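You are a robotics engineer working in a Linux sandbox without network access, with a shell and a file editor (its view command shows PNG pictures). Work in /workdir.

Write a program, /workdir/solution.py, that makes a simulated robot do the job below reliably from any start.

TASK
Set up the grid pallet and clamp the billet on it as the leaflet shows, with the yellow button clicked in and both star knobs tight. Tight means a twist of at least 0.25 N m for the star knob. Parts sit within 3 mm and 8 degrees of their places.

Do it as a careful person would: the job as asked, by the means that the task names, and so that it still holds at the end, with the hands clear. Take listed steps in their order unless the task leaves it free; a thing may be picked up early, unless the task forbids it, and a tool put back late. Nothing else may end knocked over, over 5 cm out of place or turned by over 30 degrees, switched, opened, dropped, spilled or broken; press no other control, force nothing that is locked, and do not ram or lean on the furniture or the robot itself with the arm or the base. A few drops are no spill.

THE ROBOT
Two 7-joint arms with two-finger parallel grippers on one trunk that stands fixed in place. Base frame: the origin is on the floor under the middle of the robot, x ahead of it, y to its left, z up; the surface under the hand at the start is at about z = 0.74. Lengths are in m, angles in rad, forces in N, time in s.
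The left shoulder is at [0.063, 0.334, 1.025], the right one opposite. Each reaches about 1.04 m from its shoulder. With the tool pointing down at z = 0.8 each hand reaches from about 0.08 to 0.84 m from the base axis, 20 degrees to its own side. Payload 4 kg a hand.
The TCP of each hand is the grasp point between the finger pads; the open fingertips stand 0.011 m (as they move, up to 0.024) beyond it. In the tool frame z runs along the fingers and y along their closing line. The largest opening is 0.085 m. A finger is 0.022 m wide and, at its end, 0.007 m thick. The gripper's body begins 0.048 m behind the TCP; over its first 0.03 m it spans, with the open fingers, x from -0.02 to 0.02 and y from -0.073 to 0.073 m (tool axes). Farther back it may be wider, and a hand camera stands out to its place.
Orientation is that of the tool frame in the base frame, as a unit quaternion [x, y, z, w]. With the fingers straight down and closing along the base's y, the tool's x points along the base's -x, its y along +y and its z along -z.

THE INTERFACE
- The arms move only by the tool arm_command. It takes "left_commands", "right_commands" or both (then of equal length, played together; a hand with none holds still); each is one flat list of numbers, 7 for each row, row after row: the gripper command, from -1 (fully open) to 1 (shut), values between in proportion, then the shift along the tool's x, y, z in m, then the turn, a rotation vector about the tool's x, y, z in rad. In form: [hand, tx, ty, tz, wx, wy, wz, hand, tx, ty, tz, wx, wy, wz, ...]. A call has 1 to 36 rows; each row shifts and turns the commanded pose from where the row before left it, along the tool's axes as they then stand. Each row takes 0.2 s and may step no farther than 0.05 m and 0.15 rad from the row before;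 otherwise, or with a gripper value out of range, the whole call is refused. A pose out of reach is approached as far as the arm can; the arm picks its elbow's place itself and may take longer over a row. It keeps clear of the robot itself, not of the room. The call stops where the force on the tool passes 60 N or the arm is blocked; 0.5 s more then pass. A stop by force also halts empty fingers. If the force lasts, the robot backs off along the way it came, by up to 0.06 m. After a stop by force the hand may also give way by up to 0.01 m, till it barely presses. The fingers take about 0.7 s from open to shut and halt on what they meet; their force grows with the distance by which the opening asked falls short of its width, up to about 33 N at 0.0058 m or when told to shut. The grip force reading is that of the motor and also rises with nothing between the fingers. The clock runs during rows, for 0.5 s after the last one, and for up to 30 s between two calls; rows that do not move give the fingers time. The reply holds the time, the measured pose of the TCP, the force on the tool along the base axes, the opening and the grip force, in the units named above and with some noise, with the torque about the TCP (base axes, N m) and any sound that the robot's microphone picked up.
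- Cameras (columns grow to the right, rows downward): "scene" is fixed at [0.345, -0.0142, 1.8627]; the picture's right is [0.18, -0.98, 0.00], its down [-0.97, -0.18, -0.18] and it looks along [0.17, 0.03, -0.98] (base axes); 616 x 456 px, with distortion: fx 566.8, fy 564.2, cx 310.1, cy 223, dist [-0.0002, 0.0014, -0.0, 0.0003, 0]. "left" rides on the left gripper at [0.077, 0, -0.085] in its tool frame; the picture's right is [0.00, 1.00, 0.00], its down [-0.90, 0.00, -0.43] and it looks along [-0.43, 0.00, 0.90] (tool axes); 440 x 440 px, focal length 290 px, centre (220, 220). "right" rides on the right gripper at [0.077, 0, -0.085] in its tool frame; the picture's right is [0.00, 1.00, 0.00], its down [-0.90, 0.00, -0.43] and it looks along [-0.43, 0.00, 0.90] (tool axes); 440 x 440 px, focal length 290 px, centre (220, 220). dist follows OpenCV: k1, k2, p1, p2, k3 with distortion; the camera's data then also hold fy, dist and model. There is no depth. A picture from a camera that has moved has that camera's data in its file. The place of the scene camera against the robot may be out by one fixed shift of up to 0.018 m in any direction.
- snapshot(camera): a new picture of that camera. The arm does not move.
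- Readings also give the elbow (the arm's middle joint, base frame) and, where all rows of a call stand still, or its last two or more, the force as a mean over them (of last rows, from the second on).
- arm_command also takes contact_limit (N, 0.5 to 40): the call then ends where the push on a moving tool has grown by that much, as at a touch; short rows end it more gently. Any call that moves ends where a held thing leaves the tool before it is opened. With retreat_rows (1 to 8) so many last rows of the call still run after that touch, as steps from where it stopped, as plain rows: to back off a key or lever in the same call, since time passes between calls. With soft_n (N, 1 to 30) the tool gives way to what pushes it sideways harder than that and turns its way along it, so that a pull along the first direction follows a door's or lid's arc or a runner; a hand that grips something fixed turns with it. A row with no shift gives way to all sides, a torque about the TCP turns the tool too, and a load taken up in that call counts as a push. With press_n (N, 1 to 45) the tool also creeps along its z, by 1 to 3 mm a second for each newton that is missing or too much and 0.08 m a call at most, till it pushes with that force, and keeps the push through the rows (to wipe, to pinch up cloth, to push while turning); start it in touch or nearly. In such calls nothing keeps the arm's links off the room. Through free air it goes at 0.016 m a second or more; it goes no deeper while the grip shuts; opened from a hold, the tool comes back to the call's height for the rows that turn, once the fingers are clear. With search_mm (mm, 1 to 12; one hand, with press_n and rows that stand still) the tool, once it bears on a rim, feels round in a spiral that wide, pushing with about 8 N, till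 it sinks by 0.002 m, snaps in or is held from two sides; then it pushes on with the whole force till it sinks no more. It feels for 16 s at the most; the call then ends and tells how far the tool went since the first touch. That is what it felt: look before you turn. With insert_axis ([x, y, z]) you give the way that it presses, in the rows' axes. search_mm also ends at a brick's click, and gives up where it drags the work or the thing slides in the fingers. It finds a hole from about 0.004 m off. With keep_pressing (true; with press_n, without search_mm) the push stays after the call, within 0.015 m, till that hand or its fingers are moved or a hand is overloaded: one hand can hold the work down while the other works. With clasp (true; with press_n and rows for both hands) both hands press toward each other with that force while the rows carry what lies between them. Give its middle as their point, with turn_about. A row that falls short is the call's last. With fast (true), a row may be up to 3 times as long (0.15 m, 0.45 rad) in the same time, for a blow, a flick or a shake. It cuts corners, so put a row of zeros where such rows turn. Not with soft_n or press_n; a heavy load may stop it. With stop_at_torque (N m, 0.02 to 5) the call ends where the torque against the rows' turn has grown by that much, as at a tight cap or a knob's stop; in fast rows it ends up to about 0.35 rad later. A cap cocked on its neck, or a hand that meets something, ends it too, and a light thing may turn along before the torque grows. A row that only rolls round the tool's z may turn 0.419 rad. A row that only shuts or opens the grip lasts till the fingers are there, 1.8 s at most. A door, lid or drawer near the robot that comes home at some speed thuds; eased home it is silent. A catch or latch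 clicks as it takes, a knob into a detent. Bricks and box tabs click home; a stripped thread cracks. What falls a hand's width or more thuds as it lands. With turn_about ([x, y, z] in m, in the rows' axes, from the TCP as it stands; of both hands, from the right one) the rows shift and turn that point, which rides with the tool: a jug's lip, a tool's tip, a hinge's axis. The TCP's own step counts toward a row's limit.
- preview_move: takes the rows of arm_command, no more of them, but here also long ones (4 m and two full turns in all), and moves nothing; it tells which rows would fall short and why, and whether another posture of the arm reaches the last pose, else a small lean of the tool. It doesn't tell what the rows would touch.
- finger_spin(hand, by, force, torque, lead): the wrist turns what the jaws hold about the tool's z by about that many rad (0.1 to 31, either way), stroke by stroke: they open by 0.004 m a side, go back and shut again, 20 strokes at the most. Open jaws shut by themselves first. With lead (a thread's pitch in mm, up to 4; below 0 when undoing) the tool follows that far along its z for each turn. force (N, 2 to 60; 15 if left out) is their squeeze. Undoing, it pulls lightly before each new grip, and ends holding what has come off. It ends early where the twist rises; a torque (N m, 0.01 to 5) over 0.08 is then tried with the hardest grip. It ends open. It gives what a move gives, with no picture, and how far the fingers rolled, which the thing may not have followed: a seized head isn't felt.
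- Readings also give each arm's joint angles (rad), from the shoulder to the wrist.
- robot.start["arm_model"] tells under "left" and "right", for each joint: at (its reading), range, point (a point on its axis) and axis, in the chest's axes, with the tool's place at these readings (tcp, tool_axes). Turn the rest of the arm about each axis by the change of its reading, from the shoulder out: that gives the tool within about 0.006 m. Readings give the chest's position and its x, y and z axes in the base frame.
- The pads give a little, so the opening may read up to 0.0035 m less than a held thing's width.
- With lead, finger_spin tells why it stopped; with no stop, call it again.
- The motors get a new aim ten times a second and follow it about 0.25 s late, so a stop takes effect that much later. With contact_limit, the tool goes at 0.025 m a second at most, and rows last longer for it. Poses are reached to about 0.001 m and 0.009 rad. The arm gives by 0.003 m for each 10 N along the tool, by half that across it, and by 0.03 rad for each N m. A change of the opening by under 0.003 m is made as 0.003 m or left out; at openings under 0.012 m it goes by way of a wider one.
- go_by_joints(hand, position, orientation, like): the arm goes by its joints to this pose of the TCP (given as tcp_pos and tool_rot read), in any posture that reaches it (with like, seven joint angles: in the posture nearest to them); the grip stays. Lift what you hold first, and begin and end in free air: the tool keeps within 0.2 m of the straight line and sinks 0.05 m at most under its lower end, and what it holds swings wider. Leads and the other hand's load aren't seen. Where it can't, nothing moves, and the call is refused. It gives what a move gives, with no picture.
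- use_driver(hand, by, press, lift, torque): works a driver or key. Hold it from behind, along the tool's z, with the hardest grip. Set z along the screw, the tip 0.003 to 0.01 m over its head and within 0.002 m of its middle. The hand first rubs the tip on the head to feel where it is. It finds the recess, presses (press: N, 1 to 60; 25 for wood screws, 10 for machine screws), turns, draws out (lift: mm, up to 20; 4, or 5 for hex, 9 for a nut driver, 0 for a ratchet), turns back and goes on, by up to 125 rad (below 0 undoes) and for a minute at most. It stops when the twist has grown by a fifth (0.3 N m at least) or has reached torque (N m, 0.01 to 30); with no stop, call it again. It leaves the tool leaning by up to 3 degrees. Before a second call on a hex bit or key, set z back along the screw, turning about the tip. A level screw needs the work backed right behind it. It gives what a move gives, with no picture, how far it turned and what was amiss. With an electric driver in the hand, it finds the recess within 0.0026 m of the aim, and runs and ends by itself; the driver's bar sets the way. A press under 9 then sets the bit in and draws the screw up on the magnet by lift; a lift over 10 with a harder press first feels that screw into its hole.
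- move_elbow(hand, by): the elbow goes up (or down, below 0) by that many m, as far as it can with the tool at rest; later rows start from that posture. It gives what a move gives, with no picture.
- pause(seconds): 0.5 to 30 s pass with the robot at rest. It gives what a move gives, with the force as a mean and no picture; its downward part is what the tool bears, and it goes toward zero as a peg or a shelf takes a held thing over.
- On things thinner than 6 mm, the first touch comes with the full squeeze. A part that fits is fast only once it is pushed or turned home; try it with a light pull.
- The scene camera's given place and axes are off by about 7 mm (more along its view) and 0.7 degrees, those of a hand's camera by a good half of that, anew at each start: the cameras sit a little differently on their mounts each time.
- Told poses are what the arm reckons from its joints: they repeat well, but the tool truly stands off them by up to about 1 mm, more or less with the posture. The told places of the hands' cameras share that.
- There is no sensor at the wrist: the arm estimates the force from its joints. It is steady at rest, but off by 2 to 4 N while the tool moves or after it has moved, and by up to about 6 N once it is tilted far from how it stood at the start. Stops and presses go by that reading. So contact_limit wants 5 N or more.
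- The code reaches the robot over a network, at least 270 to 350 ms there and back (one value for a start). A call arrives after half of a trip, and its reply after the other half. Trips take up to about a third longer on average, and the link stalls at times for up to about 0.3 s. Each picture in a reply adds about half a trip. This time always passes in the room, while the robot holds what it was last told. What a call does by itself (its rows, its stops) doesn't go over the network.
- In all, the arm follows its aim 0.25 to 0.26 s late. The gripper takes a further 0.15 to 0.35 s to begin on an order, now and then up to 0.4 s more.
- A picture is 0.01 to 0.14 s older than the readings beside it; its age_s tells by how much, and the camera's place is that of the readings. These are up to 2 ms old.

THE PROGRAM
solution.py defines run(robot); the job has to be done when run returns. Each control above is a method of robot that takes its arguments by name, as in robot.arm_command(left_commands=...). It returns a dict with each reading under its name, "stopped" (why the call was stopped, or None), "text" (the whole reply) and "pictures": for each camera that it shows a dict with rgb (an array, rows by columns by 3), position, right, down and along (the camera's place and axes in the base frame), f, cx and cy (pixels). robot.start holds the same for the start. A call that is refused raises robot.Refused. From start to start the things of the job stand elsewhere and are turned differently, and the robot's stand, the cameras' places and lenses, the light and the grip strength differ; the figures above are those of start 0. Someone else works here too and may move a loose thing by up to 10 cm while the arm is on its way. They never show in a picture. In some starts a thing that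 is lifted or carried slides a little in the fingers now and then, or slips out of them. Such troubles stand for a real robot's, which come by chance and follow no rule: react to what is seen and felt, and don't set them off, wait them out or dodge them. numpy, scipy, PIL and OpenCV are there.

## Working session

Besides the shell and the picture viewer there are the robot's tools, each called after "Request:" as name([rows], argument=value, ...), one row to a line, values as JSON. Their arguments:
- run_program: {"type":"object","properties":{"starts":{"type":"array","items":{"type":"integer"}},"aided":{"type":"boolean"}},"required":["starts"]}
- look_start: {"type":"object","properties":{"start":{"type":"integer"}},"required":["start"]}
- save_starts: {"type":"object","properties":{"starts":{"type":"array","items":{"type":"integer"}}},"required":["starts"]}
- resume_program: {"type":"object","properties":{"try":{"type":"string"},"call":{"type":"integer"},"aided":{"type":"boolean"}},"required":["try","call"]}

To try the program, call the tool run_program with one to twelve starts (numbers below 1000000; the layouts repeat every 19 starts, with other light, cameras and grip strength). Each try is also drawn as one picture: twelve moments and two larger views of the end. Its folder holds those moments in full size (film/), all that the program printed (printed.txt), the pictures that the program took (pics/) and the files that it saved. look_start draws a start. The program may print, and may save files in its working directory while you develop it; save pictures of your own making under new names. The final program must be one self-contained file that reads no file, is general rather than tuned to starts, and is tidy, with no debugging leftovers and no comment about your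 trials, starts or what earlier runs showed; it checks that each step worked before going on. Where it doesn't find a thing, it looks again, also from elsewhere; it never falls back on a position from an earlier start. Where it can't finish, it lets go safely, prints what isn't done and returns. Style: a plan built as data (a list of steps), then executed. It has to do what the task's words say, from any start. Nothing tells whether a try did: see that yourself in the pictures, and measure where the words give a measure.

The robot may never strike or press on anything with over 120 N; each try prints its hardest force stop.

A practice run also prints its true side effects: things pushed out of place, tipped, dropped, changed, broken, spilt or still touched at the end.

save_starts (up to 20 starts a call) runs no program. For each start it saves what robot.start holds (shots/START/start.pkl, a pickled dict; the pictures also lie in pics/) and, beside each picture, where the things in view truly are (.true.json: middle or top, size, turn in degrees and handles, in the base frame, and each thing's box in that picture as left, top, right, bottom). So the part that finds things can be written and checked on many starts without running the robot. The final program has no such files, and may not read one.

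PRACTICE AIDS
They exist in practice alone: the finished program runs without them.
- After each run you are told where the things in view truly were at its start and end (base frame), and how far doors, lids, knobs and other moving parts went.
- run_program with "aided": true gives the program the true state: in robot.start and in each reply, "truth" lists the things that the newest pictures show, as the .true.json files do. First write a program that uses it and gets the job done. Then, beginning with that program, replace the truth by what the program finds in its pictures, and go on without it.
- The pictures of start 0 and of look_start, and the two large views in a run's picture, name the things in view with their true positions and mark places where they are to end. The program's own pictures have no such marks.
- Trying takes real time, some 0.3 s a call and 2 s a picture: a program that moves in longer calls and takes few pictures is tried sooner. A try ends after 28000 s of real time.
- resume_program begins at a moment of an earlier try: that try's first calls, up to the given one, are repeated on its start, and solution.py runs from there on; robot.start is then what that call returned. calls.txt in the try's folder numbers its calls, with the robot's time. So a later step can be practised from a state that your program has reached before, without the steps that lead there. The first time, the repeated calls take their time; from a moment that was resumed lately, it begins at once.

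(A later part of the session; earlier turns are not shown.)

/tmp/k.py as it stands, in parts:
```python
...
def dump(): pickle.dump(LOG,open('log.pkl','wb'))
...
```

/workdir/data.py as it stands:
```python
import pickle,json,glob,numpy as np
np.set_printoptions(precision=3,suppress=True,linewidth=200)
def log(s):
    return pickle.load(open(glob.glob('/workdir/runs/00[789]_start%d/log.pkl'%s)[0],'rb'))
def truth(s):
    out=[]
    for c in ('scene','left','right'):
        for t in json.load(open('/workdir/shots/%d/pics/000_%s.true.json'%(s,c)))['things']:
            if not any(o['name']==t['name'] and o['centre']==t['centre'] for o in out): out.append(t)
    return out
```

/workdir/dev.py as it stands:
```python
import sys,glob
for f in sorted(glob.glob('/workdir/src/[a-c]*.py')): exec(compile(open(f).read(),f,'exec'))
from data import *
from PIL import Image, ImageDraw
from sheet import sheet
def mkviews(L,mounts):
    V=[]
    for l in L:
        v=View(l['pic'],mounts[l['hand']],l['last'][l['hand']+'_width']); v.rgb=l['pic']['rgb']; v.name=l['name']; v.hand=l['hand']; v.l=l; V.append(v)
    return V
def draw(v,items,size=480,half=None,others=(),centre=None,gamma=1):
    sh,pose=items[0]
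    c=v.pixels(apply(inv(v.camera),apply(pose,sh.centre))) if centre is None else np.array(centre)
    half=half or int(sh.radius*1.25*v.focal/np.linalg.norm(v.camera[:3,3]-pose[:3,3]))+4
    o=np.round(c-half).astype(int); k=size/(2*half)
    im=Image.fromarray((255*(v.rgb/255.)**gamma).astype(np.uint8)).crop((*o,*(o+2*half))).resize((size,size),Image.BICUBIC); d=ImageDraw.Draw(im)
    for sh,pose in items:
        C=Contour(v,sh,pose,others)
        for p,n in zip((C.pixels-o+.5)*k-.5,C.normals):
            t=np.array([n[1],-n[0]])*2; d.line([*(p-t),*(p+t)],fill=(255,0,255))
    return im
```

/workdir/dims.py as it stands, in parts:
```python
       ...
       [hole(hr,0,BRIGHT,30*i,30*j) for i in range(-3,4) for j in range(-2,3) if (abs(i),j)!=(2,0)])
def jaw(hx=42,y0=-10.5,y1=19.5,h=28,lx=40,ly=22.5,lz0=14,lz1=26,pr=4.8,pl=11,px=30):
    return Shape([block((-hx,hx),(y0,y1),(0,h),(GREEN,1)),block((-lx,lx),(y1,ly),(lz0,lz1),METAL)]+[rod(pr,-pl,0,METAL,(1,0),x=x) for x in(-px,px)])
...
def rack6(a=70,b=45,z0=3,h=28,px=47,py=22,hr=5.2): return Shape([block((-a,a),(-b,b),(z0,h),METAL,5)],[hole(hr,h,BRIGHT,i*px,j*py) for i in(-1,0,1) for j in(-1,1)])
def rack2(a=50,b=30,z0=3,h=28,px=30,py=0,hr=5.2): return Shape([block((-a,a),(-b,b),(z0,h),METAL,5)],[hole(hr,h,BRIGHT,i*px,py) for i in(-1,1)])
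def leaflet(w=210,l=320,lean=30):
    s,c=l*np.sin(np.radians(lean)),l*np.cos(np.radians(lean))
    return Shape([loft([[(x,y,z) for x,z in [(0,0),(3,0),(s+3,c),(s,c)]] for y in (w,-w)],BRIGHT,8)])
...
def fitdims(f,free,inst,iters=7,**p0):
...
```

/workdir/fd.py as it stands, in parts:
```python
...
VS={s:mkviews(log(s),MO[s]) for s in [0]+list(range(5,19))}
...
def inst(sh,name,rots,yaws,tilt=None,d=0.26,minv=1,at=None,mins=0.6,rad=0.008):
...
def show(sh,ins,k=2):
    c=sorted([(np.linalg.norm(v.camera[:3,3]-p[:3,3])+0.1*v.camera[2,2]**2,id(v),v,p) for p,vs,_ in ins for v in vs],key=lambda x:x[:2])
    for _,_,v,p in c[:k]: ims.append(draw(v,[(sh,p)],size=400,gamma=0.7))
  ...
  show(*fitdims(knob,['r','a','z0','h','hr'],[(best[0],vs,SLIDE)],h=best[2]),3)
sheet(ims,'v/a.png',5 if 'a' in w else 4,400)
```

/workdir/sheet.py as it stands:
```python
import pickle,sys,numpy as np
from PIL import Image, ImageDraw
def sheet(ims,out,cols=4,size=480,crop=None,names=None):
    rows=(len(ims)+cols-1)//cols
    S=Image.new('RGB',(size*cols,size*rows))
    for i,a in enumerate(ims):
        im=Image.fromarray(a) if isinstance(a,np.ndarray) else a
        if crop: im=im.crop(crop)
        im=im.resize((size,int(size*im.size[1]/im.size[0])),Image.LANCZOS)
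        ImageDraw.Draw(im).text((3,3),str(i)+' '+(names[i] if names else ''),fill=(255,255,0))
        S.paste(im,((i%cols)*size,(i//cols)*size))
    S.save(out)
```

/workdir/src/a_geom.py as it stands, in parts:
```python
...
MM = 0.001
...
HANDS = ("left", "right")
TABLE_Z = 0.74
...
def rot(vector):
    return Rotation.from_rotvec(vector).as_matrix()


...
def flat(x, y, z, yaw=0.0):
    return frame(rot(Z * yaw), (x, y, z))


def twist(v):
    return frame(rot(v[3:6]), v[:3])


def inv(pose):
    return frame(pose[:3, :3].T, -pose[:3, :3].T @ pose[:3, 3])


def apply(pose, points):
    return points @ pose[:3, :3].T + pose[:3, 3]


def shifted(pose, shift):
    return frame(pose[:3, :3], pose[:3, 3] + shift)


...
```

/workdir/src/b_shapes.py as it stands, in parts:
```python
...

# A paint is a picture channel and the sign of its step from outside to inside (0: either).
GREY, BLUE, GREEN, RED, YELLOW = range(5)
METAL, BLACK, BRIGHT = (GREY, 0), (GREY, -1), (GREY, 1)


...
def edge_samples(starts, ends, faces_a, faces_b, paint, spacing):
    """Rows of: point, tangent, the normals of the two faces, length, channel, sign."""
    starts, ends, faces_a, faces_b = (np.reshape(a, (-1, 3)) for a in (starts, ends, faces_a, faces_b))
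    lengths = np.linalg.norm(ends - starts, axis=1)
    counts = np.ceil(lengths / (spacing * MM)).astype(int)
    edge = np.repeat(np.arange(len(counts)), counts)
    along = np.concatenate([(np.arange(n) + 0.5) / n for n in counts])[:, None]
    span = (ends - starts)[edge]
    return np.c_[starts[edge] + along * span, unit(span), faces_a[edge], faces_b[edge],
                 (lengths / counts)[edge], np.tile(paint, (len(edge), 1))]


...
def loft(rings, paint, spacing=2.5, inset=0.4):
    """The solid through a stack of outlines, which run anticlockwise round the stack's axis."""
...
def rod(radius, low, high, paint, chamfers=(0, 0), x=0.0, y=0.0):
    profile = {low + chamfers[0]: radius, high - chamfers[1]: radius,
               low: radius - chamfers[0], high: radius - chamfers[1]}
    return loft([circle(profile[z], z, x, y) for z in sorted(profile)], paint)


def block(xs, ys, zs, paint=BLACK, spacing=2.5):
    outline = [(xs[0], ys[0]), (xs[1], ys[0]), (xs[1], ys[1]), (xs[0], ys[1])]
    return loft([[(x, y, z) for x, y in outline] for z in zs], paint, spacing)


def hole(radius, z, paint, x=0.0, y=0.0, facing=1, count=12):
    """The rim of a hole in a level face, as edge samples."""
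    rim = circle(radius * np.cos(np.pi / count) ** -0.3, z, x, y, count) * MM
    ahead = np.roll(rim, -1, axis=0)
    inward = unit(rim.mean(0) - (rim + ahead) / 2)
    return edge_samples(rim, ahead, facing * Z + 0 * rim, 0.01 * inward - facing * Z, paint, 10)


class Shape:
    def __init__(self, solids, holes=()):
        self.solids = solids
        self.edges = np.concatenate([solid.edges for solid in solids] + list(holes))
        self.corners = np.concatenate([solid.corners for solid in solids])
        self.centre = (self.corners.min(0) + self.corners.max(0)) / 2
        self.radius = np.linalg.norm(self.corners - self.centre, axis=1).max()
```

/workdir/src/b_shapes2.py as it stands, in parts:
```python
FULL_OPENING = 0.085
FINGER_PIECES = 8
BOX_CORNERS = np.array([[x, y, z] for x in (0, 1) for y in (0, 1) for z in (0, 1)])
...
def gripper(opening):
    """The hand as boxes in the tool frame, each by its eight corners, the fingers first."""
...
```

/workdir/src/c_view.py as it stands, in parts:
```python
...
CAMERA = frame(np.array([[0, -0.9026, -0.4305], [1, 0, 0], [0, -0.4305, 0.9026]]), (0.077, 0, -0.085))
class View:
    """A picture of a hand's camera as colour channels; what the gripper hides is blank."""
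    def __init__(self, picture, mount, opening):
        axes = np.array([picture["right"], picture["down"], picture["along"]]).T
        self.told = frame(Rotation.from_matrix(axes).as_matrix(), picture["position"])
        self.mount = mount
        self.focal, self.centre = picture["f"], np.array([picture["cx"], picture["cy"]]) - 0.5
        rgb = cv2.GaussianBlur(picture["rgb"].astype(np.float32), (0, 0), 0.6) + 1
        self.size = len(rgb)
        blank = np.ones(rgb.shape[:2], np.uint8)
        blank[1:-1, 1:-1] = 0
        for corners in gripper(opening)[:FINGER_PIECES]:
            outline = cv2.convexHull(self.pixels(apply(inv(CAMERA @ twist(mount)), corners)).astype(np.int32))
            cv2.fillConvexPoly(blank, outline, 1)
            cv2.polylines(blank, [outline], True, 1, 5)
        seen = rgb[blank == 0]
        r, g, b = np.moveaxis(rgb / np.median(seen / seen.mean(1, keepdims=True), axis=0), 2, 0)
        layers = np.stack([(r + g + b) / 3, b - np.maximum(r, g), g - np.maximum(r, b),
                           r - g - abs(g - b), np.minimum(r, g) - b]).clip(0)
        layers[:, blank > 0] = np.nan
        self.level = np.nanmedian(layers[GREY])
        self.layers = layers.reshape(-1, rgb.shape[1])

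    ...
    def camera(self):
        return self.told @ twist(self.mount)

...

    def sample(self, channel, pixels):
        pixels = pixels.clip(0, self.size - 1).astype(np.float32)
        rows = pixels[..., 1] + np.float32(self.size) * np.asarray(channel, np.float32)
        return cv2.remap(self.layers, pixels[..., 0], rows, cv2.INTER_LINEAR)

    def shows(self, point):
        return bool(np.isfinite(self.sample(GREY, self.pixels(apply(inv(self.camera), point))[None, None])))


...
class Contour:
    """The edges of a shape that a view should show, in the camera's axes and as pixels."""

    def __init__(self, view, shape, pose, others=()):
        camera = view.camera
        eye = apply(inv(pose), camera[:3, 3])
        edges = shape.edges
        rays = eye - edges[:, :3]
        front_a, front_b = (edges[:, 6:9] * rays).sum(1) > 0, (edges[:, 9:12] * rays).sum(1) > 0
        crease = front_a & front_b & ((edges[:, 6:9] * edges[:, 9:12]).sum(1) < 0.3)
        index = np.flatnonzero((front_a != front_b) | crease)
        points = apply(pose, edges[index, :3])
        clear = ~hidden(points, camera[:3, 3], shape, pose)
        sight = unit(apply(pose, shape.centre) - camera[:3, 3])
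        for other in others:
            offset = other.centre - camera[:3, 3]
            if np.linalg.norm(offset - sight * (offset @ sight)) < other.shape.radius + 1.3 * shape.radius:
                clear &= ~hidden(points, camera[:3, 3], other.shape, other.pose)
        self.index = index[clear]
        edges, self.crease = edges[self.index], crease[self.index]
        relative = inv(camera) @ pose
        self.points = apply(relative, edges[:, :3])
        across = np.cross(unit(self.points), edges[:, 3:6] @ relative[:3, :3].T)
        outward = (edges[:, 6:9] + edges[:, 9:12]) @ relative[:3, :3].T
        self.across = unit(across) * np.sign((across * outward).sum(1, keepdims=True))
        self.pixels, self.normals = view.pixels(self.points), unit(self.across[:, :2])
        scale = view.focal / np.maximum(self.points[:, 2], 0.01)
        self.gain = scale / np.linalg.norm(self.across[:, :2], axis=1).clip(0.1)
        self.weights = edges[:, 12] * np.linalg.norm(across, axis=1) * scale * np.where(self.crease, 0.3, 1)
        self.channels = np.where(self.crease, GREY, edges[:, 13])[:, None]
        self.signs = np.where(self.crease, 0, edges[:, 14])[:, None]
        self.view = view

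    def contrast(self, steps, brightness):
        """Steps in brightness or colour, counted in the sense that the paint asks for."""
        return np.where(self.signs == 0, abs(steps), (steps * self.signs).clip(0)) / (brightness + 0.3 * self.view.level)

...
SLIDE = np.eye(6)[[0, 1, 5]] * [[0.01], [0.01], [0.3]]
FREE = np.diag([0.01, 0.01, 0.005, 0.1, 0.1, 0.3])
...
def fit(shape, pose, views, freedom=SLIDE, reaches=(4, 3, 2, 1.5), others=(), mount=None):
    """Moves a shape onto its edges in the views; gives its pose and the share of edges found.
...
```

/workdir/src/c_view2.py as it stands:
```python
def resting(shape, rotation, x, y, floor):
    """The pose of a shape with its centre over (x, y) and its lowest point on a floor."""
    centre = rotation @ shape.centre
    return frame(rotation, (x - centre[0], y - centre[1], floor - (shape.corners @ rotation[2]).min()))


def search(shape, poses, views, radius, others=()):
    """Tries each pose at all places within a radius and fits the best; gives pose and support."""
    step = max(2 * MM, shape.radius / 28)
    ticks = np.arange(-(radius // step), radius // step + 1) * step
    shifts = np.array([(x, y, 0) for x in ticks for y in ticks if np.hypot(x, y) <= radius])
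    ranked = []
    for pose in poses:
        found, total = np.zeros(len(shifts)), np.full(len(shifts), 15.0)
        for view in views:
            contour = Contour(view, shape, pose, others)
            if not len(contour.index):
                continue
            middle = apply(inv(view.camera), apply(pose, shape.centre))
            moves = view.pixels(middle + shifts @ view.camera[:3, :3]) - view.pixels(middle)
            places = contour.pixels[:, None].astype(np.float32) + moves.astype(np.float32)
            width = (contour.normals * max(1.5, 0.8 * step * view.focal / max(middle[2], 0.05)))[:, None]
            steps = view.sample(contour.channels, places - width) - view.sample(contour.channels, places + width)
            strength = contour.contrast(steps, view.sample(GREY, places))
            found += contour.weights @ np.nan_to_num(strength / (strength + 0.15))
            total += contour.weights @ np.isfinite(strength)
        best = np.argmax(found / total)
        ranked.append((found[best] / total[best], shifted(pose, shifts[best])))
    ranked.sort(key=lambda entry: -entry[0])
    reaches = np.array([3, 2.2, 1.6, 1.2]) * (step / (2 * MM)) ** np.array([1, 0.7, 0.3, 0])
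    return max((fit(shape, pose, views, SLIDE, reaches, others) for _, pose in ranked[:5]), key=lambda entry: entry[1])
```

View /workdir/v/a.png

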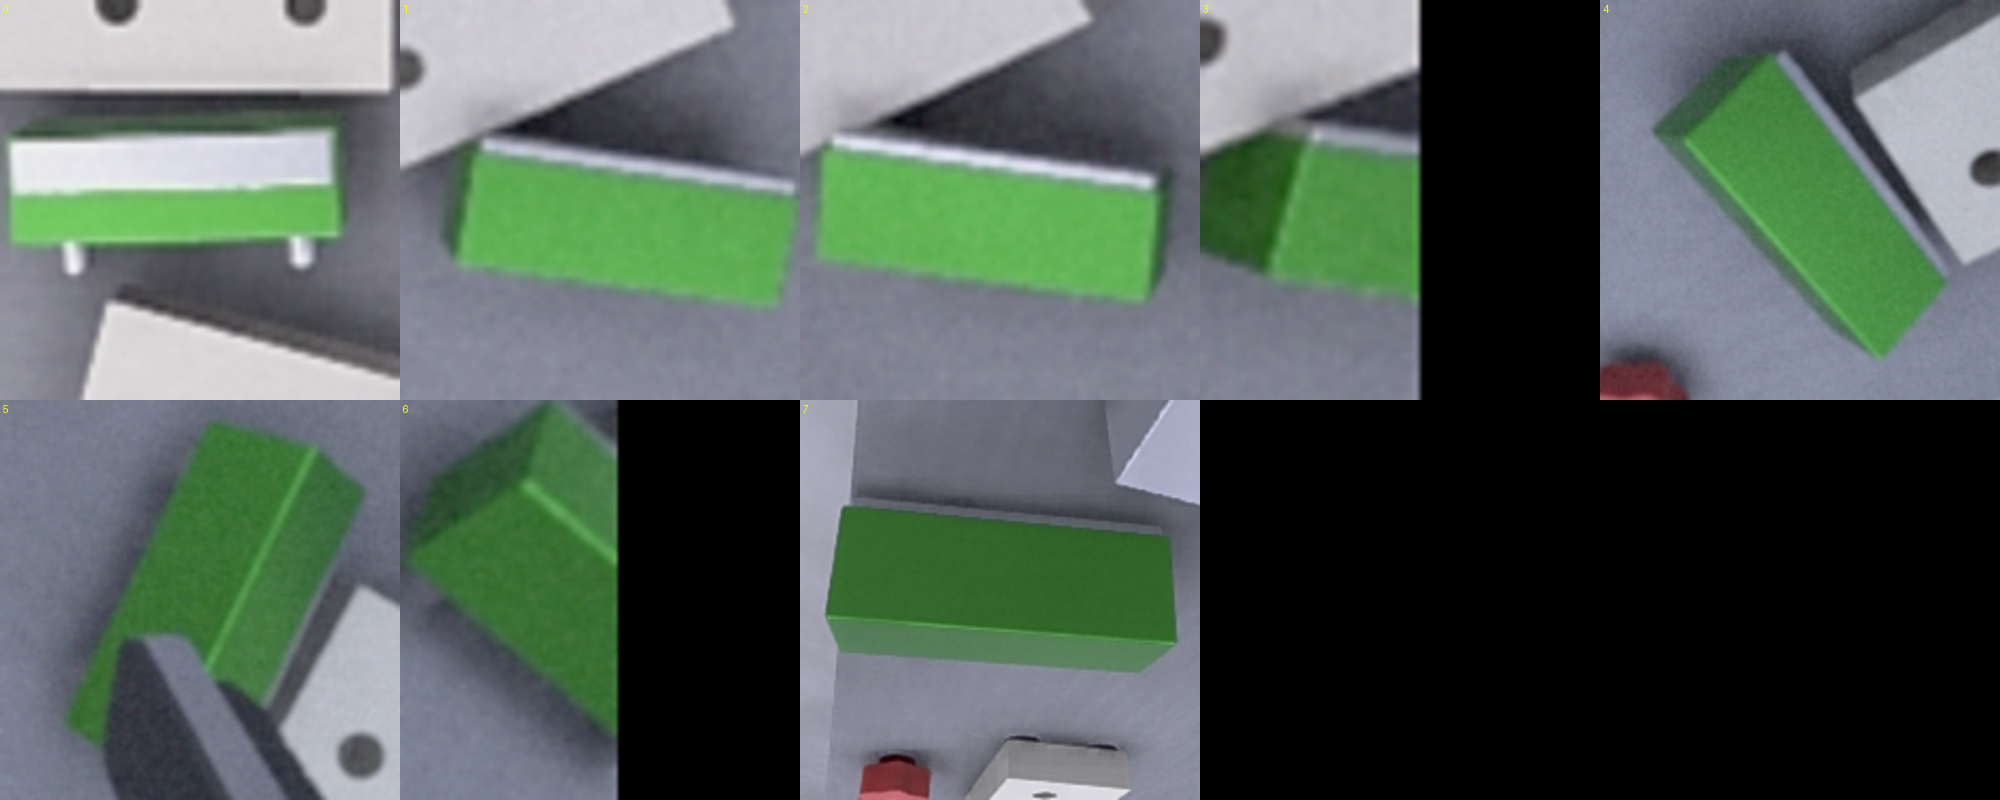

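```bash
cd /workdir; python3 - <<'E'
s=open('/workdir/dims.py').read()
s=s.replace("def jaw(hx=42,y0=-10.5,y1=19.5,h=28,lx=40,ly=22.5,lz0=14,lz1=26","def jaw(hx=42,y0=-10,y1=20,h=28,lx=40,ly=23,lz0=14,lz1=27")
open('/workdir/dims.py','w').write(s)
s=open('/workdir/fd.py').read()
s=s.replace("sheet(ims,'v/a.png'","""if 'J' in w:
  ins=inst(jaw(),'side jaw',[rot(X*-np.radians(78))],ty,78,minv=2,mins=0.3); print(len(ins))
  ins=[(p,v,FREE) for p,v,_ in ins]
  sh,ins=fitdims(jaw,['hx','y0','y1','h','pr','pl','px'],ins); show(sh,ins,3); print([round(float(np.degrees(np.arccos(p[2,2]))),1) for p,_,_ in ins],[round(float(apply(p,sh.corners)[:,2].min()-.74)*1000,1) for p,_,_ in ins])
if 'r' in w:
  px=lambda s,u,v:(s,[0.95-0.002*(v%400),0.62-0.002*(u%670),0.76])
  at=[px(5,240,613),px(5,508,615),px(8,836,567),px(8,1106,567),px(13,214,963),px(13,484,962),px(15,1181,940),px(11,1776,591)]
  ins=inst(rack6(),'r',[I],[np.pi/2],at=at,mins=0.1,d=0.44,rad=0.01); sh,ins=fitdims(rack6,['a','b','h','px','py','hr'],ins,10); show(sh,ins,3)
  at=[px(8,1120,663),px(11,1790,687),px(15,1196,1036)]
  ins=inst(rack2(),'r',[I],[np.pi/2],at=at,mins=0.1,d=0.44,rad=0.01); sh,ins=fitdims(rack2,['a','b','h','px','py','hr'],ins,10); show(sh,ins,2)
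  ins=[]
  for s,x,y,a in [(13,0.86,-0.045,0),(15,0.91,-0.16,0),(17,0.93,-0.03,-0.02),(8,0.86,0.01,-0.07),(5,0.765,-0.15,0.05)]:
    vs=[v for v in VS[s] if v.name in('survey','pallet')]; p,sc=search(leaflet(),[resting(leaflet(),rot(Z*(a+d)),x,y,.74) for d in(-.04,-.02,0,.02,.04)],vs,0.04); ins.append((p,vs,SLIDE)); print(p[:3,3],sc)
  sh,ins=fitdims(leaflet,['w','l','lean'],ins,10)
  for p,vs,_ in ins[1:]: ims.append(draw(vs[9],[(sh,p)],half=220,centre=(220,220)))
sheet(ims,'v/a.png'""",1)
open('/workdir/fd.py','w').write(s)
E
time python3 fd.py J r
```

```text
9
jaw hx=41.65(0.01) y0=-8.84(0.02) y1=20.57(0.03) h=27.26(0.01) pr=3.86(0.02) pl=10.67(0.03) px=29.91(0.02) support [0.73 0.69 0.69 0.66 0.76 0.56 0.65 0.78 0.73]
[77.9, 85.1, 77.5, 78.4, 78.1, 76.4, 83.8, 78.5, 84.6] [-0.5, -2.6, -0.1, -1.3, -0.4, -1.1, -2.5, -0.9, -2.9]
rack6 a=69.88(0.01) b=45.94(0.01) h=24.00(0.01) px=48.04(0.01) py=24.03(0.01) hr=5.54(0.01) support [0.78 0.83 0.64 0.74 0.76 0.8  0.87 0.8 ]
rack2 a=49.92(0.05) b=29.93(0.03) h=24.09(0.14) px=30.00(0.06) py=5.95(0.07) hr=5.51(0.04) support [0.86 0.71 0.85]
[ 0.781 -0.043  0.74 ] 0.49897316192020535
[ 0.83  -0.157  0.74 ] 0.7004496865953822
[ 0.855 -0.032  0.74 ] 0.670612956137344
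[0.783 0.013 0.74 ] 0.5415903944806787
[ 0.672 -0.152  0.74 ] 0.4566449569047273
leaflet w=210.47(0.01) l=320.00(0.91) lean=28.09(0.01) support [0.56 0.72 0.72 0.64 0.57]
real	0m15.094s
user	0m13.814s
sys	0m1.434s
```

View /workdir/v/a.png

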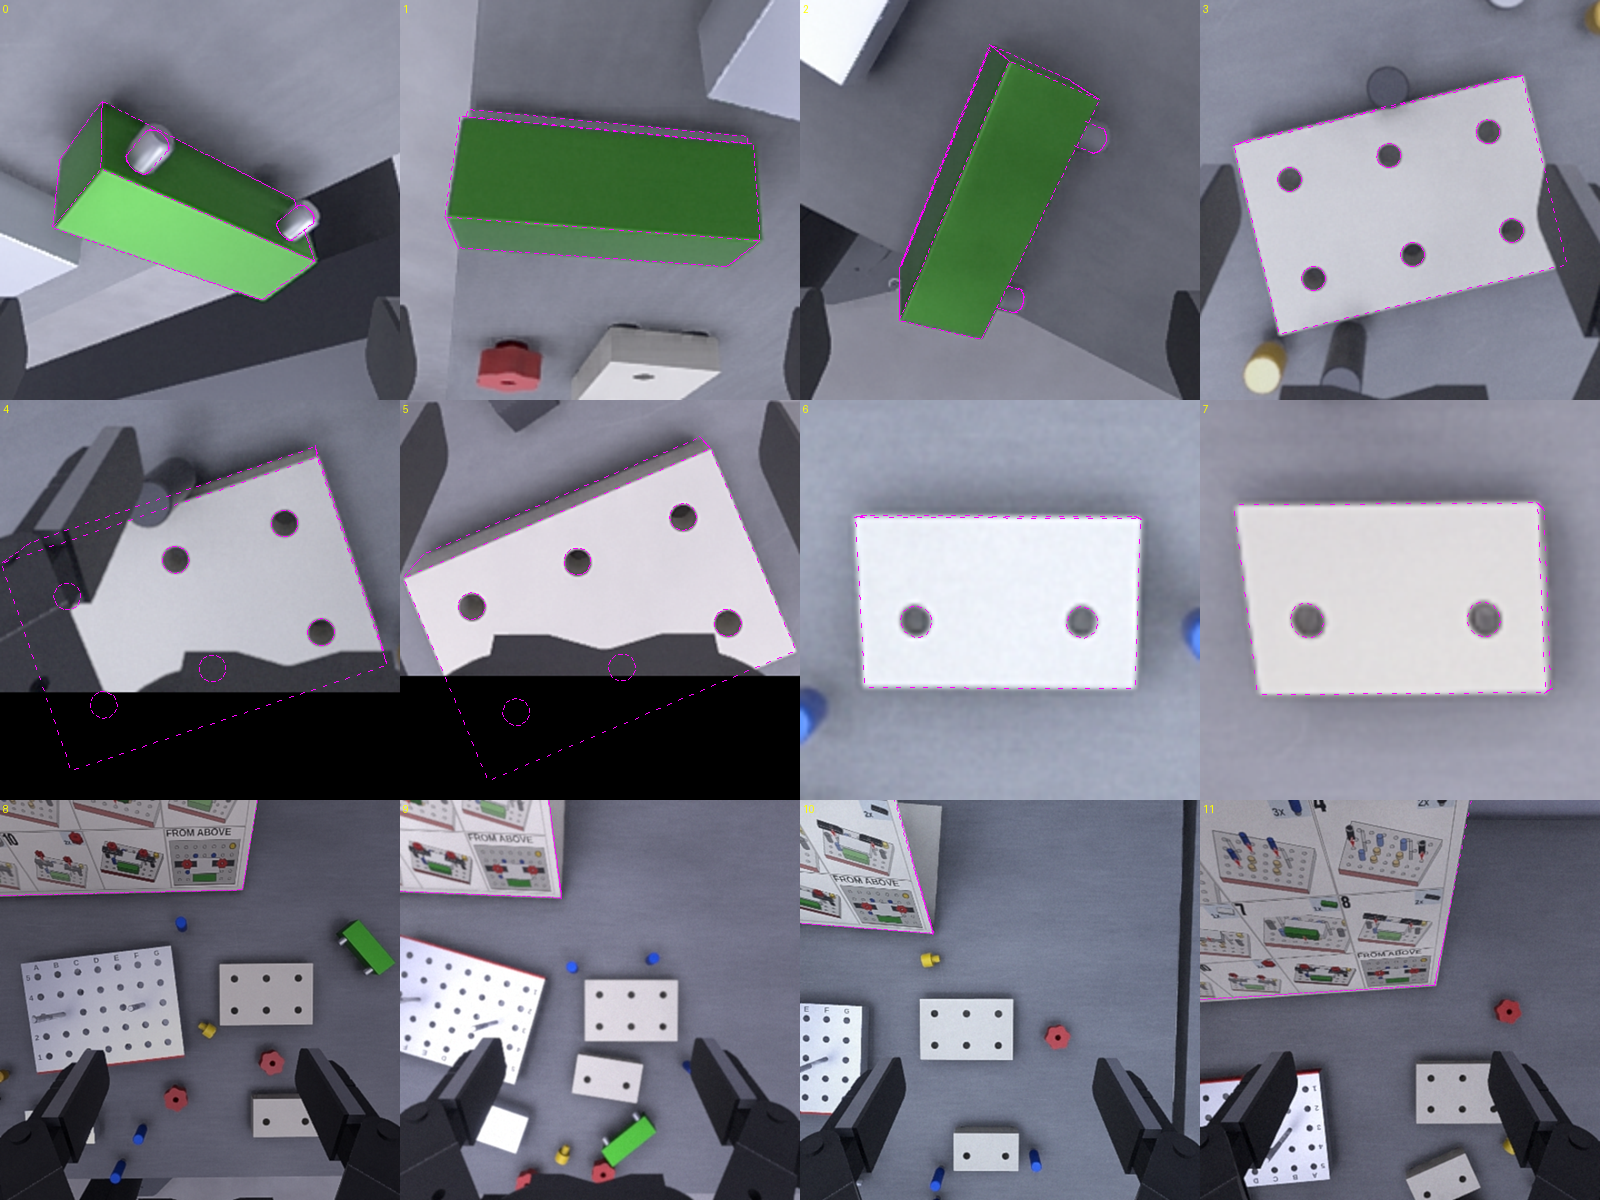

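```bash
cd /workdir; cat > t3.py <<'E'
from dev import *
exec(open('dims.py').read())
MO=pickle.load(open('mounts.pkl','rb')); ims=[]
def jaw2(hx=42,y0=-10,y1=20,h=28,pr=4.8,pl=11,px=30,pc=1.5):
    return Shape([block((-hx,hx),(y0,y1),(0,h),(GREEN,1))]+[rod(pr,-pl,0,(GREEN,-1),(pc,0),x=x) for x in(-px,px)])
V=mkviews(log(0),MO[0]); sh=jaw2()
p,s=search(sh,[resting(sh,rot(Z*(np.radians(7)+a))@rot(X*-np.radians(78)),0.363,-0.151,.7415) for a in np.arange(4)*np.pi/2],V[16:19],0.008)
sh,ins=fitdims(jaw2,['hx','y0','y1','h','pr','px'],[(p,[V[18],V[18],V[16],V[17],V[27]],FREE)],10); print(ins[0][0],np.degrees(np.arccos(ins[0][0][2,2])))
p,s=fit(sh,ins[0][0],[V[18]],FREE)
ims=[draw(V[18],[(sh,p)],size=900,gamma=.7)]
L=pickle.load(open('runs/005_start0/log.pkl','rb'))
W=[]
for l in L[7:11]:
    v=View(l['pic'],MO[0]['right'],0.085); v.rgb=l['pic']['rgb']; W.append(v)
sh,ins=fitdims(jaw2,['hx','y0','y1','h','pr','px'],[(p,[v],FREE) for v in W+V[16:19]],10)
ims.append(draw(V[18],[(sh,ins[-1][0])],size=900,gamma=.7))
sheet(ims,'v/a.png',2,900)
E
python3 t3.py
```

```text
jaw2 hx=41.42(0.02) y0=-9.30(0.05) y1=19.68(0.06) h=27.48(0.03) pr=5.06(0.03) px=29.96(0.04) support [0.7]
[[ 0.992 -0.026 -0.126  0.363]
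 [ 0.128  0.203  0.971 -0.16 ]
 [ 0.001 -0.979  0.205  0.759]
 [ 0.     0.     0.     1.   ]] 78.19033234993792
jaw2 hx=41.62(0.25) y0=-9.80(0.08) y1=19.17(0.13) h=27.17(0.16) pr=5.09(0.04) px=30.03(0.18) support [0.68 0.78 0.74 0.74 0.65 0.87 0.75]
```

View /workdir/v/a.png

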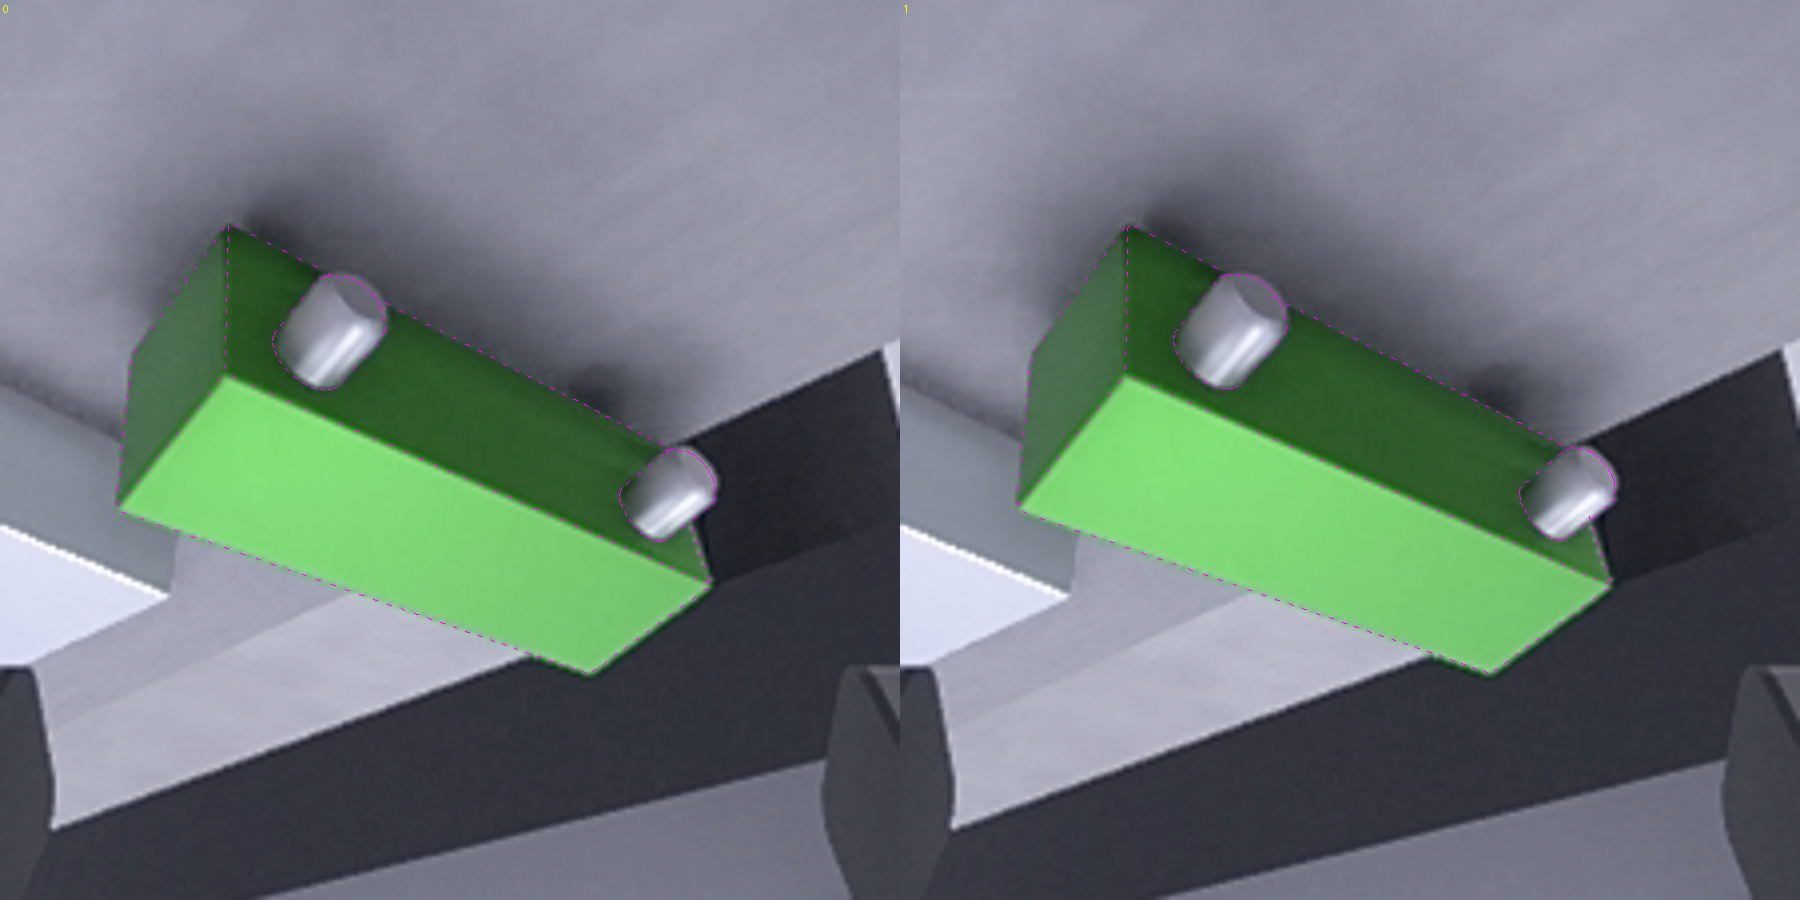

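```bash
cd /workdir; python3 - <<'E'
s=open('src/b_shapes.py').read()
s=s.replace('''# A paint is a picture channel and the sign of its step from outside to inside (0: either).
GREY, BLUE, GREEN, RED, YELLOW = range(5)
METAL, BLACK, BRIGHT = (GREY, 0), (GREY, -1), (GREY, 1)
''','''# A paint is a picture channel, the sign of its step from outside to inside (0: either),
# and how much its edges count.
GREY = 0
BLUE, GREEN, RED, YELLOW = ((channel, 1, 1) for channel in range(1, 5))
METAL, STEEL, BLACK, BRIGHT = (GREY, 0, 1), (GREY, 0, 0.25), (GREY, -1, 1), (GREY, 1, 1)
''').replace("(lengths / counts)[edge], np.tile(paint, (len(edge), 1))]","(lengths / counts)[edge] * paint[2], np.tile(paint[:2], (len(edge), 1))]").replace("two faces, length, channel","two faces, weight, channel")
open('src/b_shapes.py','w').write(s)
s=open('src/c_view2.py').read()
a=s.index('def search')
s=s[:a]+'''def search(shape, poses, views, radius, others=()):
    """Tries each pose at all places within a radius and fits the best; gives pose and support."""
    step = max(2 * MM, shape.radius / 20)
    ticks = np.arange(-(radius // step), radius // step + 1) * step
    shifts = np.array([(x, y, 0) for x in ticks for y in ticks if np.hypot(x, y) <= radius])
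    ranked = []
    for pose in poses:
        found, total = np.zeros(len(shifts)), np.full(len(shifts), 15.0)
        for view in views[:3]:
            contour = Contour(view, shape, pose, others, most=90)
            if not len(contour.index):
                continue
            middle = apply(inv(view.camera), apply(pose, shape.centre))
            moves = view.pixels(middle + shifts @ view.camera[:3, :3]) - view.pixels(middle)
            places = contour.pixels[:, None].astype(np.float32) + moves.astype(np.float32)
            width = (contour.normals * max(1.5, 0.8 * step * view.focal / max(middle[2], 0.05)))[:, None]
            steps = view.sample(contour.channels, places - width) - view.sample(contour.channels, places + width)
            strength = contour.contrast(steps, view.sample(GREY, places))
            found += contour.weights @ np.nan_to_num(strength / (strength + 0.15))
            total += contour.weights @ np.isfinite(strength)
        best = np.argmax(found / total)
        ranked.append((found[best] / total[best], shifted(pose, shifts[best])))
    ranked.sort(key=lambda entry: -entry[0])
    reaches = np.array([4, 3, 2, 1.5]) * (step / (2 * MM)) ** np.array([0.7, 0.5, 0.3, 0])
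    return max((fit(shape, pose, views, SLIDE, reaches, others) for _, pose in ranked[:6]), key=lambda entry: entry[1])
'''
open('src/c_view2.py','w').write(s)
s=open('src/c_view.py').read()
s=s.replace("def __init__(self, view, shape, pose, others=()):","def __init__(self, view, shape, pose, others=(), most=2000):")
s=s.replace("""        points = apply(pose, edges[index, :3])
""","""        stride = 1 + len(index) // most
        index = index[::stride]
        points = apply(pose, edges[index, :3])
""").replace("self.weights = edges[:, 12] * np","self.weights = stride * edges[:, 12] * np")
s=s.replace("pixels = pixels.clip(0, self.size - 1).astype(np.float32)","pixels = pixels.astype(np.float32).clip(0, self.size - 1)")
s=s.replace("""            cv2.fillConvexPoly(blank, outline, 1)
            cv2.polylines(blank, [outline], True, 1, 5)
""","").replace("""        for corners in gripper(opening)[:FINGER_PIECES]:
            outline = cv2.convexHull(self.pixels(apply(inv(CAMERA @ twist(mount)), corners)).astype(np.int32))
""","""        for corners in gripper(opening)[:PIECES_IN_VIEW]:
            self.cover(blank, apply(self.tool, corners))
""").replace("""    def sample(self""","""    def cover(self, mask, corners):
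        outline = cv2.convexHull(self.pixels(apply(inv(self.camera), corners)).astype(np.int32))
        cv2.fillConvexPoly(mask, outline, 1)
        cv2.polylines(mask, [outline], True, 1, 4)

    def sample(self""")
open('src/c_view.py','w').write(s)
E
sed -i 's/^FINGER_PIECES = 8/PIECES_IN_VIEW = 9/' src/b_shapes2.py
cat > src/c_view3.py <<'E'


# ---------------------------------------------------------------- the parts

PITCH, PEG, PALLET_HEIGHT = 30, 11, 25
GRID = {column + str(row + 1): np.array([(index - 3) * PITCH, (row - 2) * PITCH])
        for index, column in enumerate("ABCDEFG") for row in range(5)}
STUDS = ("B3", "F3")


@dataclass(eq=False)
class Kind:
    """A sort of thing. Its frame has z up as it is mounted, and the origin on its seat."""
    name: str
    shape: Shape
    count: int
    rests: list             # the turns (degrees about x, y) in which it can lie
    symmetry: int           # how many turns about z look alike; 0 for round things
    spot: tuple             # its paint, height and half width (mm) as seen from afar

    def rest_poses(self, x, y, floors):
        steps = 12 * int(np.ceil(self.shape.radius / 0.02).clip(1, 6))
        poses = []
        for rest in self.rests:
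            turns = np.arange(steps) * 2 * np.pi / steps
            if sum(rest) % 180 == 0:
                turns = turns[:steps // self.symmetry] if self.symmetry else [0.0]
            tilt = rot(np.radians([*rest, 0]))
            poses += [resting(self.shape, rot(Z * turn) @ tilt, x, y, floor) for turn in turns for floor in floors]
        return poses


def pegged(radius, height, paint, peg_paint=STEEL):
    return Shape([rod(radius, 0, height, paint, (0, 1.2)), rod(4.8, -PEG, 0, peg_paint, (1.5, 0))])


def star(z):
    angles = np.arange(48) * np.pi / 24
    radii = 17.5 + 1.5 * np.cos(6 * angles)
    return np.c_[radii * np.cos(angles), radii * np.sin(angles), np.full(48, z)]


def extruded(profile, half_width, paint, spacing=2.5):
    return loft([[(x, y, z) for x, z in profile] for y in (half_width, -half_width)], paint, spacing)


def rack(half_length, half_width, holes):
    return Shape([block((-half_length, half_length), (-half_width, half_width), (0, 24), METAL, 5)],
                 [hole(5.5, 24, BRIGHT, x, y) for x, y in holes])


UPRIGHT, FLIPPED, LYING = (0, 0), (0, 180), (0, 90)
PALLET = Kind("pallet", Shape(
    [block((-112.2, 112.2), (-82.2, 82.2), (-PALLET_HEIGHT, 0), METAL, 6),
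     block((-112, 112), (-85, -82.2), (-PALLET_HEIGHT, 0), RED, 6)]
    + [rod(4, 0, 70, STEEL, (0, 0), *GRID[name]) for name in STUDS],
    [hole(5.1, 0, BRIGHT, *GRID[name]) for name in GRID if name not in STUDS]),
    1, [UPRIGHT], 1, (BRIGHT, 25, 90))
LEAFLET = Kind("leaflet", Shape([extruded([(0, 0), (160, 0), (153, 283), (150, 283)], 210, BRIGHT, 8)]),
               1, [UPRIGHT], 1, (BRIGHT, 100, 120))
BIG_RACK = Kind("big rack", rack(70, 46, [(x, y) for x in (-48, 0, 48) for y in (-24, 24)]),
                2, [UPRIGHT], 2, (BRIGHT, 24, 45))
SMALL_RACK = Kind("small rack", rack(50, 30, [(-30, 6), (30, 6)]), 1, [UPRIGHT], 1, (BRIGHT, 24, 45))
BILLET = Kind("billet", Shape([block((-51.4, 51.4), (-29, 29), (0, 23.5), METAL, 4)]),
              1, [UPRIGHT, (90, 0)], 2, (BRIGHT, 24, 45))
JAW = Kind("side jaw", Shape(
    [block((-41.7, 41.7), (-9.6, 19.6), (0.3, 27.7), GREEN), block((-40, 40), (19.6, 23), (14, 27), STEEL)]
    + [rod(4.8, -PEG, 0.3, STEEL, (1.5, 0), x) for x in (-PITCH, PITCH)]),
    1, [(-78, 0), (-34, 0), (90, 0), (180, 0), UPRIGHT], 1, (GREEN, 18, 30))
KNOB = Kind("star knob", Shape([loft([star(7), star(21.5)], RED, inset=1.5), rod(10, 0, 7, STEEL)],
                               [hole(4.3, 21.5, RED)]), 2, [UPRIGHT, FLIPPED, LYING], 6, (RED, 18, 18))
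PIN = Kind("stop pin", pegged(7.9, 30, BLUE), 3, [UPRIGHT, LYING, FLIPPED], 0, (BLUE, 24, 10))
PAD = Kind("rest pad", pegged(8.8, 12, YELLOW), 4, [UPRIGHT, LYING, (0, 68), FLIPPED], 0, (YELLOW, 15, 10))
BUTTON = Kind("button", pegged(9.9, 15, YELLOW, YELLOW), 1, [UPRIGHT, LYING, (0, 65), FLIPPED], 0, (YELLOW, 15, 10))
STRAP = Kind("strap clamp", Shape([extruded([(-42, 0), (34, 0), (34, 6), (21.5, 13.5), (-42, 13.5)], 12, BLACK)],
                                  [hole(4.9, 13.5, BRIGHT), hole(4.9, 0, BRIGHT, facing=-1)]),
             2, [UPRIGHT, FLIPPED, (90, 0), (-90, 0)], 1, (BLACK, 15, 16))
POST = Kind("heel post", pegged(8.9, 36, BLACK), 2, [UPRIGHT, LYING, FLIPPED], 0, (BLACK, 15, 16))
WASHER = Kind("washer", Shape([rod(10.8, 0, 8.6, METAL)], [hole(4.7, 8.6, BRIGHT), hole(4.7, 0, BRIGHT, facing=-1)]),
              2, [UPRIGHT, LYING], 0, (BLACK, 8.6, 4))

# Kinds that look alike from afar are searched for together.
FAMILIES = [[PALLET], [LEAFLET], [BIG_RACK, SMALL_RACK, BILLET], [JAW], [KNOB], [PIN], [PAD, BUTTON],
            [STRAP, POST], [WASHER]]


@dataclass(eq=False)
class Thing:
    kind: Kind
    pose: np.ndarray
    support: float = 1.0
    placed: bool = False

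    @property
    def shape(self):
        return self.kind.shape

    @property
    def centre(self):
        return apply(self.pose, self.shape.centre)

    @property
    def corners(self):
        return apply(self.pose, self.shape.corners)

    def holds(self, point, margin):
        local = apply(inv(self.pose), point)
        return any((solid.core[:, :3] @ local + solid.core[:, 3]).max() < margin for solid in self.shape.solids)


# ---------------------------------------------------------------- finding things

MAP_STEP = 2 * MM
MAP = np.stack(np.meshgrid(np.arange(0.18, 1.0, MAP_STEP), np.arange(-0.72, 0.62, MAP_STEP), [TABLE_Z],
                           indexing="ij"), -1)[:, :, 0].astype(np.float32)
FOUND, SURE = 0.45, 0.62


def spots(spot, views, known):
    """Places where the views show a spot of this paint and size that no known thing explains."""
    (channel, sign, _), height, size = spot
    total, count = np.zeros((2, *MAP.shape[:2]), np.float32)
    for view in views:
        explained = np.zeros((view.size, view.size), np.uint8)
        for thing in known:
            for solid in thing.shape.solids:
                view.cover(explained, apply(thing.pose, solid.corners))
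        pixels = view.pixels(apply(inv(view.camera) @ flat(0, 0, height * MM), MAP)).astype(np.float32)
        grey = view.sample(GREY, pixels) / view.level
        value = np.log(grey).clip(-0.8, 0.6) if channel == GREY else view.sample(channel, pixels) / view.level / (grey + 0.3)
        usable = np.isfinite(value) & (cv2.remap(explained, pixels, None, cv2.INTER_NEAREST) == 0)
        total += np.where(usable, sign * value, 0)
        count += usable
    mean, seen = total / np.maximum(count, 1), (count > 0).astype(np.float32)

    def average(width):
        sigma = width * MM / MAP_STEP
        return cv2.GaussianBlur(mean, (0, 0), sigma) / (cv2.GaussianBlur(seen, (0, 0), sigma) + 0.2)

    strength = average(size / 2) - (average(1.4 * size) if size < 20 else 0)
    peaks = (strength > 0.05) & (strength == cv2.dilate(strength, np.ones((7, 7))))
    return MAP[peaks][np.argsort(-strength[peaks])] + Z * height * MM


def best_views(point, views):
    """The views that show a point, the closest and most central first."""
    def awkwardness(view):
        local = apply(inv(view.camera), point)
        return np.linalg.norm(local) ** 3 / local[2] ** 2
    return sorted((view for view in views if view.shows(point)), key=awkwardness)[:6]


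def recognise(kinds, point, views, known, radius=None):
    """The thing of these kinds that best explains what the views show at a point."""
    views = best_views(point, views)
    near = [thing for thing in known if thing.holds(point, 0.012) or thing.holds(point - Z * 0.02, 0.012)]
    tops = {round(apply(thing.pose, thing.shape.solids[0].corners)[:, 2].max(), 3) for thing in near}
    best = Thing(kinds[0], np.eye(4), 0.0)
    for floors in ([TABLE_Z], [top - sunk for top in tops for sunk in (0, PEG * MM)]):
        for kind in kinds if views and floors and best.support < SURE else ():
            reach = radius or 0.5 * min(kind.shape.radius, 0.16) + 0.006
            pose, support = search(kind.shape, kind.rest_poses(*point[:2], floors), views, reach, known)
            if support > 0.25 and len(views) > 1:
                settled, better = fit(kind.shape, pose, views, FREE, others=known)
                if better > support + 0.06:
                    pose, support = settled, better
            thing = Thing(kind, pose, support)
            if support > best.support and not any(other.holds(thing.centre, 0.002) for other in known):
                best = thing
    return best


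def find_missing(family, views, known):
    """Adds to the known things those of a family that are lacking and that the views show."""
    tried, doubtful = [], []
    while len(tried) < 12:
        lacking = [kind for kind in family if sum(thing.kind is kind for thing in known) < kind.count]
        if not lacking:
            return
        point = next((point for point in spots(family[0].spot, views, known + doubtful)
                      if on_table(point, known) and all(np.linalg.norm(point - old) > 0.008 for old in tried)), None)
        if point is None:
            break
        tried.append(point)
        thing = recognise(lacking, point, views, known)
        if thing.support > FOUND:
            (known if thing.support > SURE else doubtful).append(thing)
    for old in sorted(doubtful, key=lambda thing: -thing.support):
        lacking = [kind for kind in family if sum(thing.kind is kind for thing in known) < kind.count]
        thing = recognise(lacking, old.centre, views, known) if lacking else None
        if thing and thing.support > FOUND:
            known.append(thing)


def on_table(point, known):
    if not known:
        return True
    offset = point - known[0].centre
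    return -0.29 < offset[0] < 0.45 and abs(offset[1]) < 0.59
E
cat > det.py <<'E'
from dev import *
import time
MO=pickle.load(open('mounts.pkl','rb'))
N={'grid pallet':'pallet','aluminium billet':'billet','thick washer':'washer'}
for s in map(int,sys.argv[1:]):
    M=MO[s] if s not in(1,2,3,4) else {h:np.zeros(6) for h in HANDS}
    V=[v for v in mkviews(log(s),M) if v.name in('survey','pallet')]; known=[]; T=[]
    for fam in FAMILIES:
        t=time.time(); find_missing(fam,V,known); T.append(round(time.time()-t))
    tr=truth(s); o=[]
    for k in known:
        c=[t for t in tr if N.get(t['name'],t['name'])==k.kind.name]; tilt=np.degrees(np.arccos(k.pose[2,2].clip(-1,1)))
        if c:
            t=min(c,key=lambda t:np.linalg.norm(k.centre-t['centre'])); e=np.linalg.norm(k.centre-t['centre'])*1000
            if e>3 or abs(tilt-t['tilt'])>6 or k.support<SURE: o.append('%s s%.2f e%.0f t%.0f/%d'%(k.kind.name,k.support,e,tilt,t['tilt']))
        elif k.support<SURE or k.kind is BUTTON: o.append('%s s%.2f t%.0f'%(k.kind.name,k.support,tilt))
    miss=[k.name for f in FAMILIES for k in f if sum(t.kind is k for t in known)<k.count]
    print(s,T,'MISS' if miss else '',miss,o,flush=True)
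    pickle.dump([(k.kind.name,k.pose,k.support) for k in known],open('v/known%d.pkl'%s,'wb'))
E
export OMP_NUM_THREADS=1 OPENBLAS_NUM_THREADS=1; python3 det.py 0 5 6 & python3 det.py 11 15 17; wait
```

```text
11 [1, 1, 3, 1, 1, 1, 4, 4, 1] MISS ['leaflet'] ['button s0.68 t90', 'rest pad s0.61 e1 t0/0', 'rest pad s0.60 e9 t90/68', 'rest pad s0.58 e1 t0/0', 'heel post s0.77 e10 t90/90']
0 [1, 1, 6, 1, 1, 1, 4, 8, 1] MISS ['button'] ['billet s0.60 e1 t0/0', 'rest pad s0.62 e458 t58/0', 'rest pad s0.63 e2 t12/0', 'rest pad s0.58 e1 t0/0']
15 [1, 0, 3, 1, 1, 1, 3, 5, 1] MISS ['rest pad'] ['button s0.72 t90', 'rest pad s0.59 e1 t0/0', 'rest pad s0.59 e1 t0/0', 'rest pad s0.58 e1 t0/0']
5 [1, 0, 4, 1, 1, 1, 3, 15, 1]  [] ['button s0.71 t90', 'rest pad s0.58 e1 t0/0', 'rest pad s0.55 e1 t0/0', 'rest pad s0.54 e1 t0/0', 'strap clamp s0.47 e343 t100/0', 'heel post s0.45 e573 t90/90']
17 [1, 0, 3, 1, 1, 1, 3, 5, 5] MISS ['button'] ['rest pad s0.69 e330 t90/0', 'rest pad s0.67 e2 t10/0', 'rest pad s0.60 e1 t0/0', 'washer s0.61 e0 t0/0']
6 [1, 2, 6, 1, 1, 1, 3, 7, 1] MISS ['small rack'] ['billet s0.69 e337 t9/0', 'stop pin s0.51 e2 t180/0', 'button s0.68 t90', 'rest pad s0.62 e1 t0/0', 'rest pad s0.54 e2 t0/0', 'rest pad s0.53 e1 t180/180']
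```

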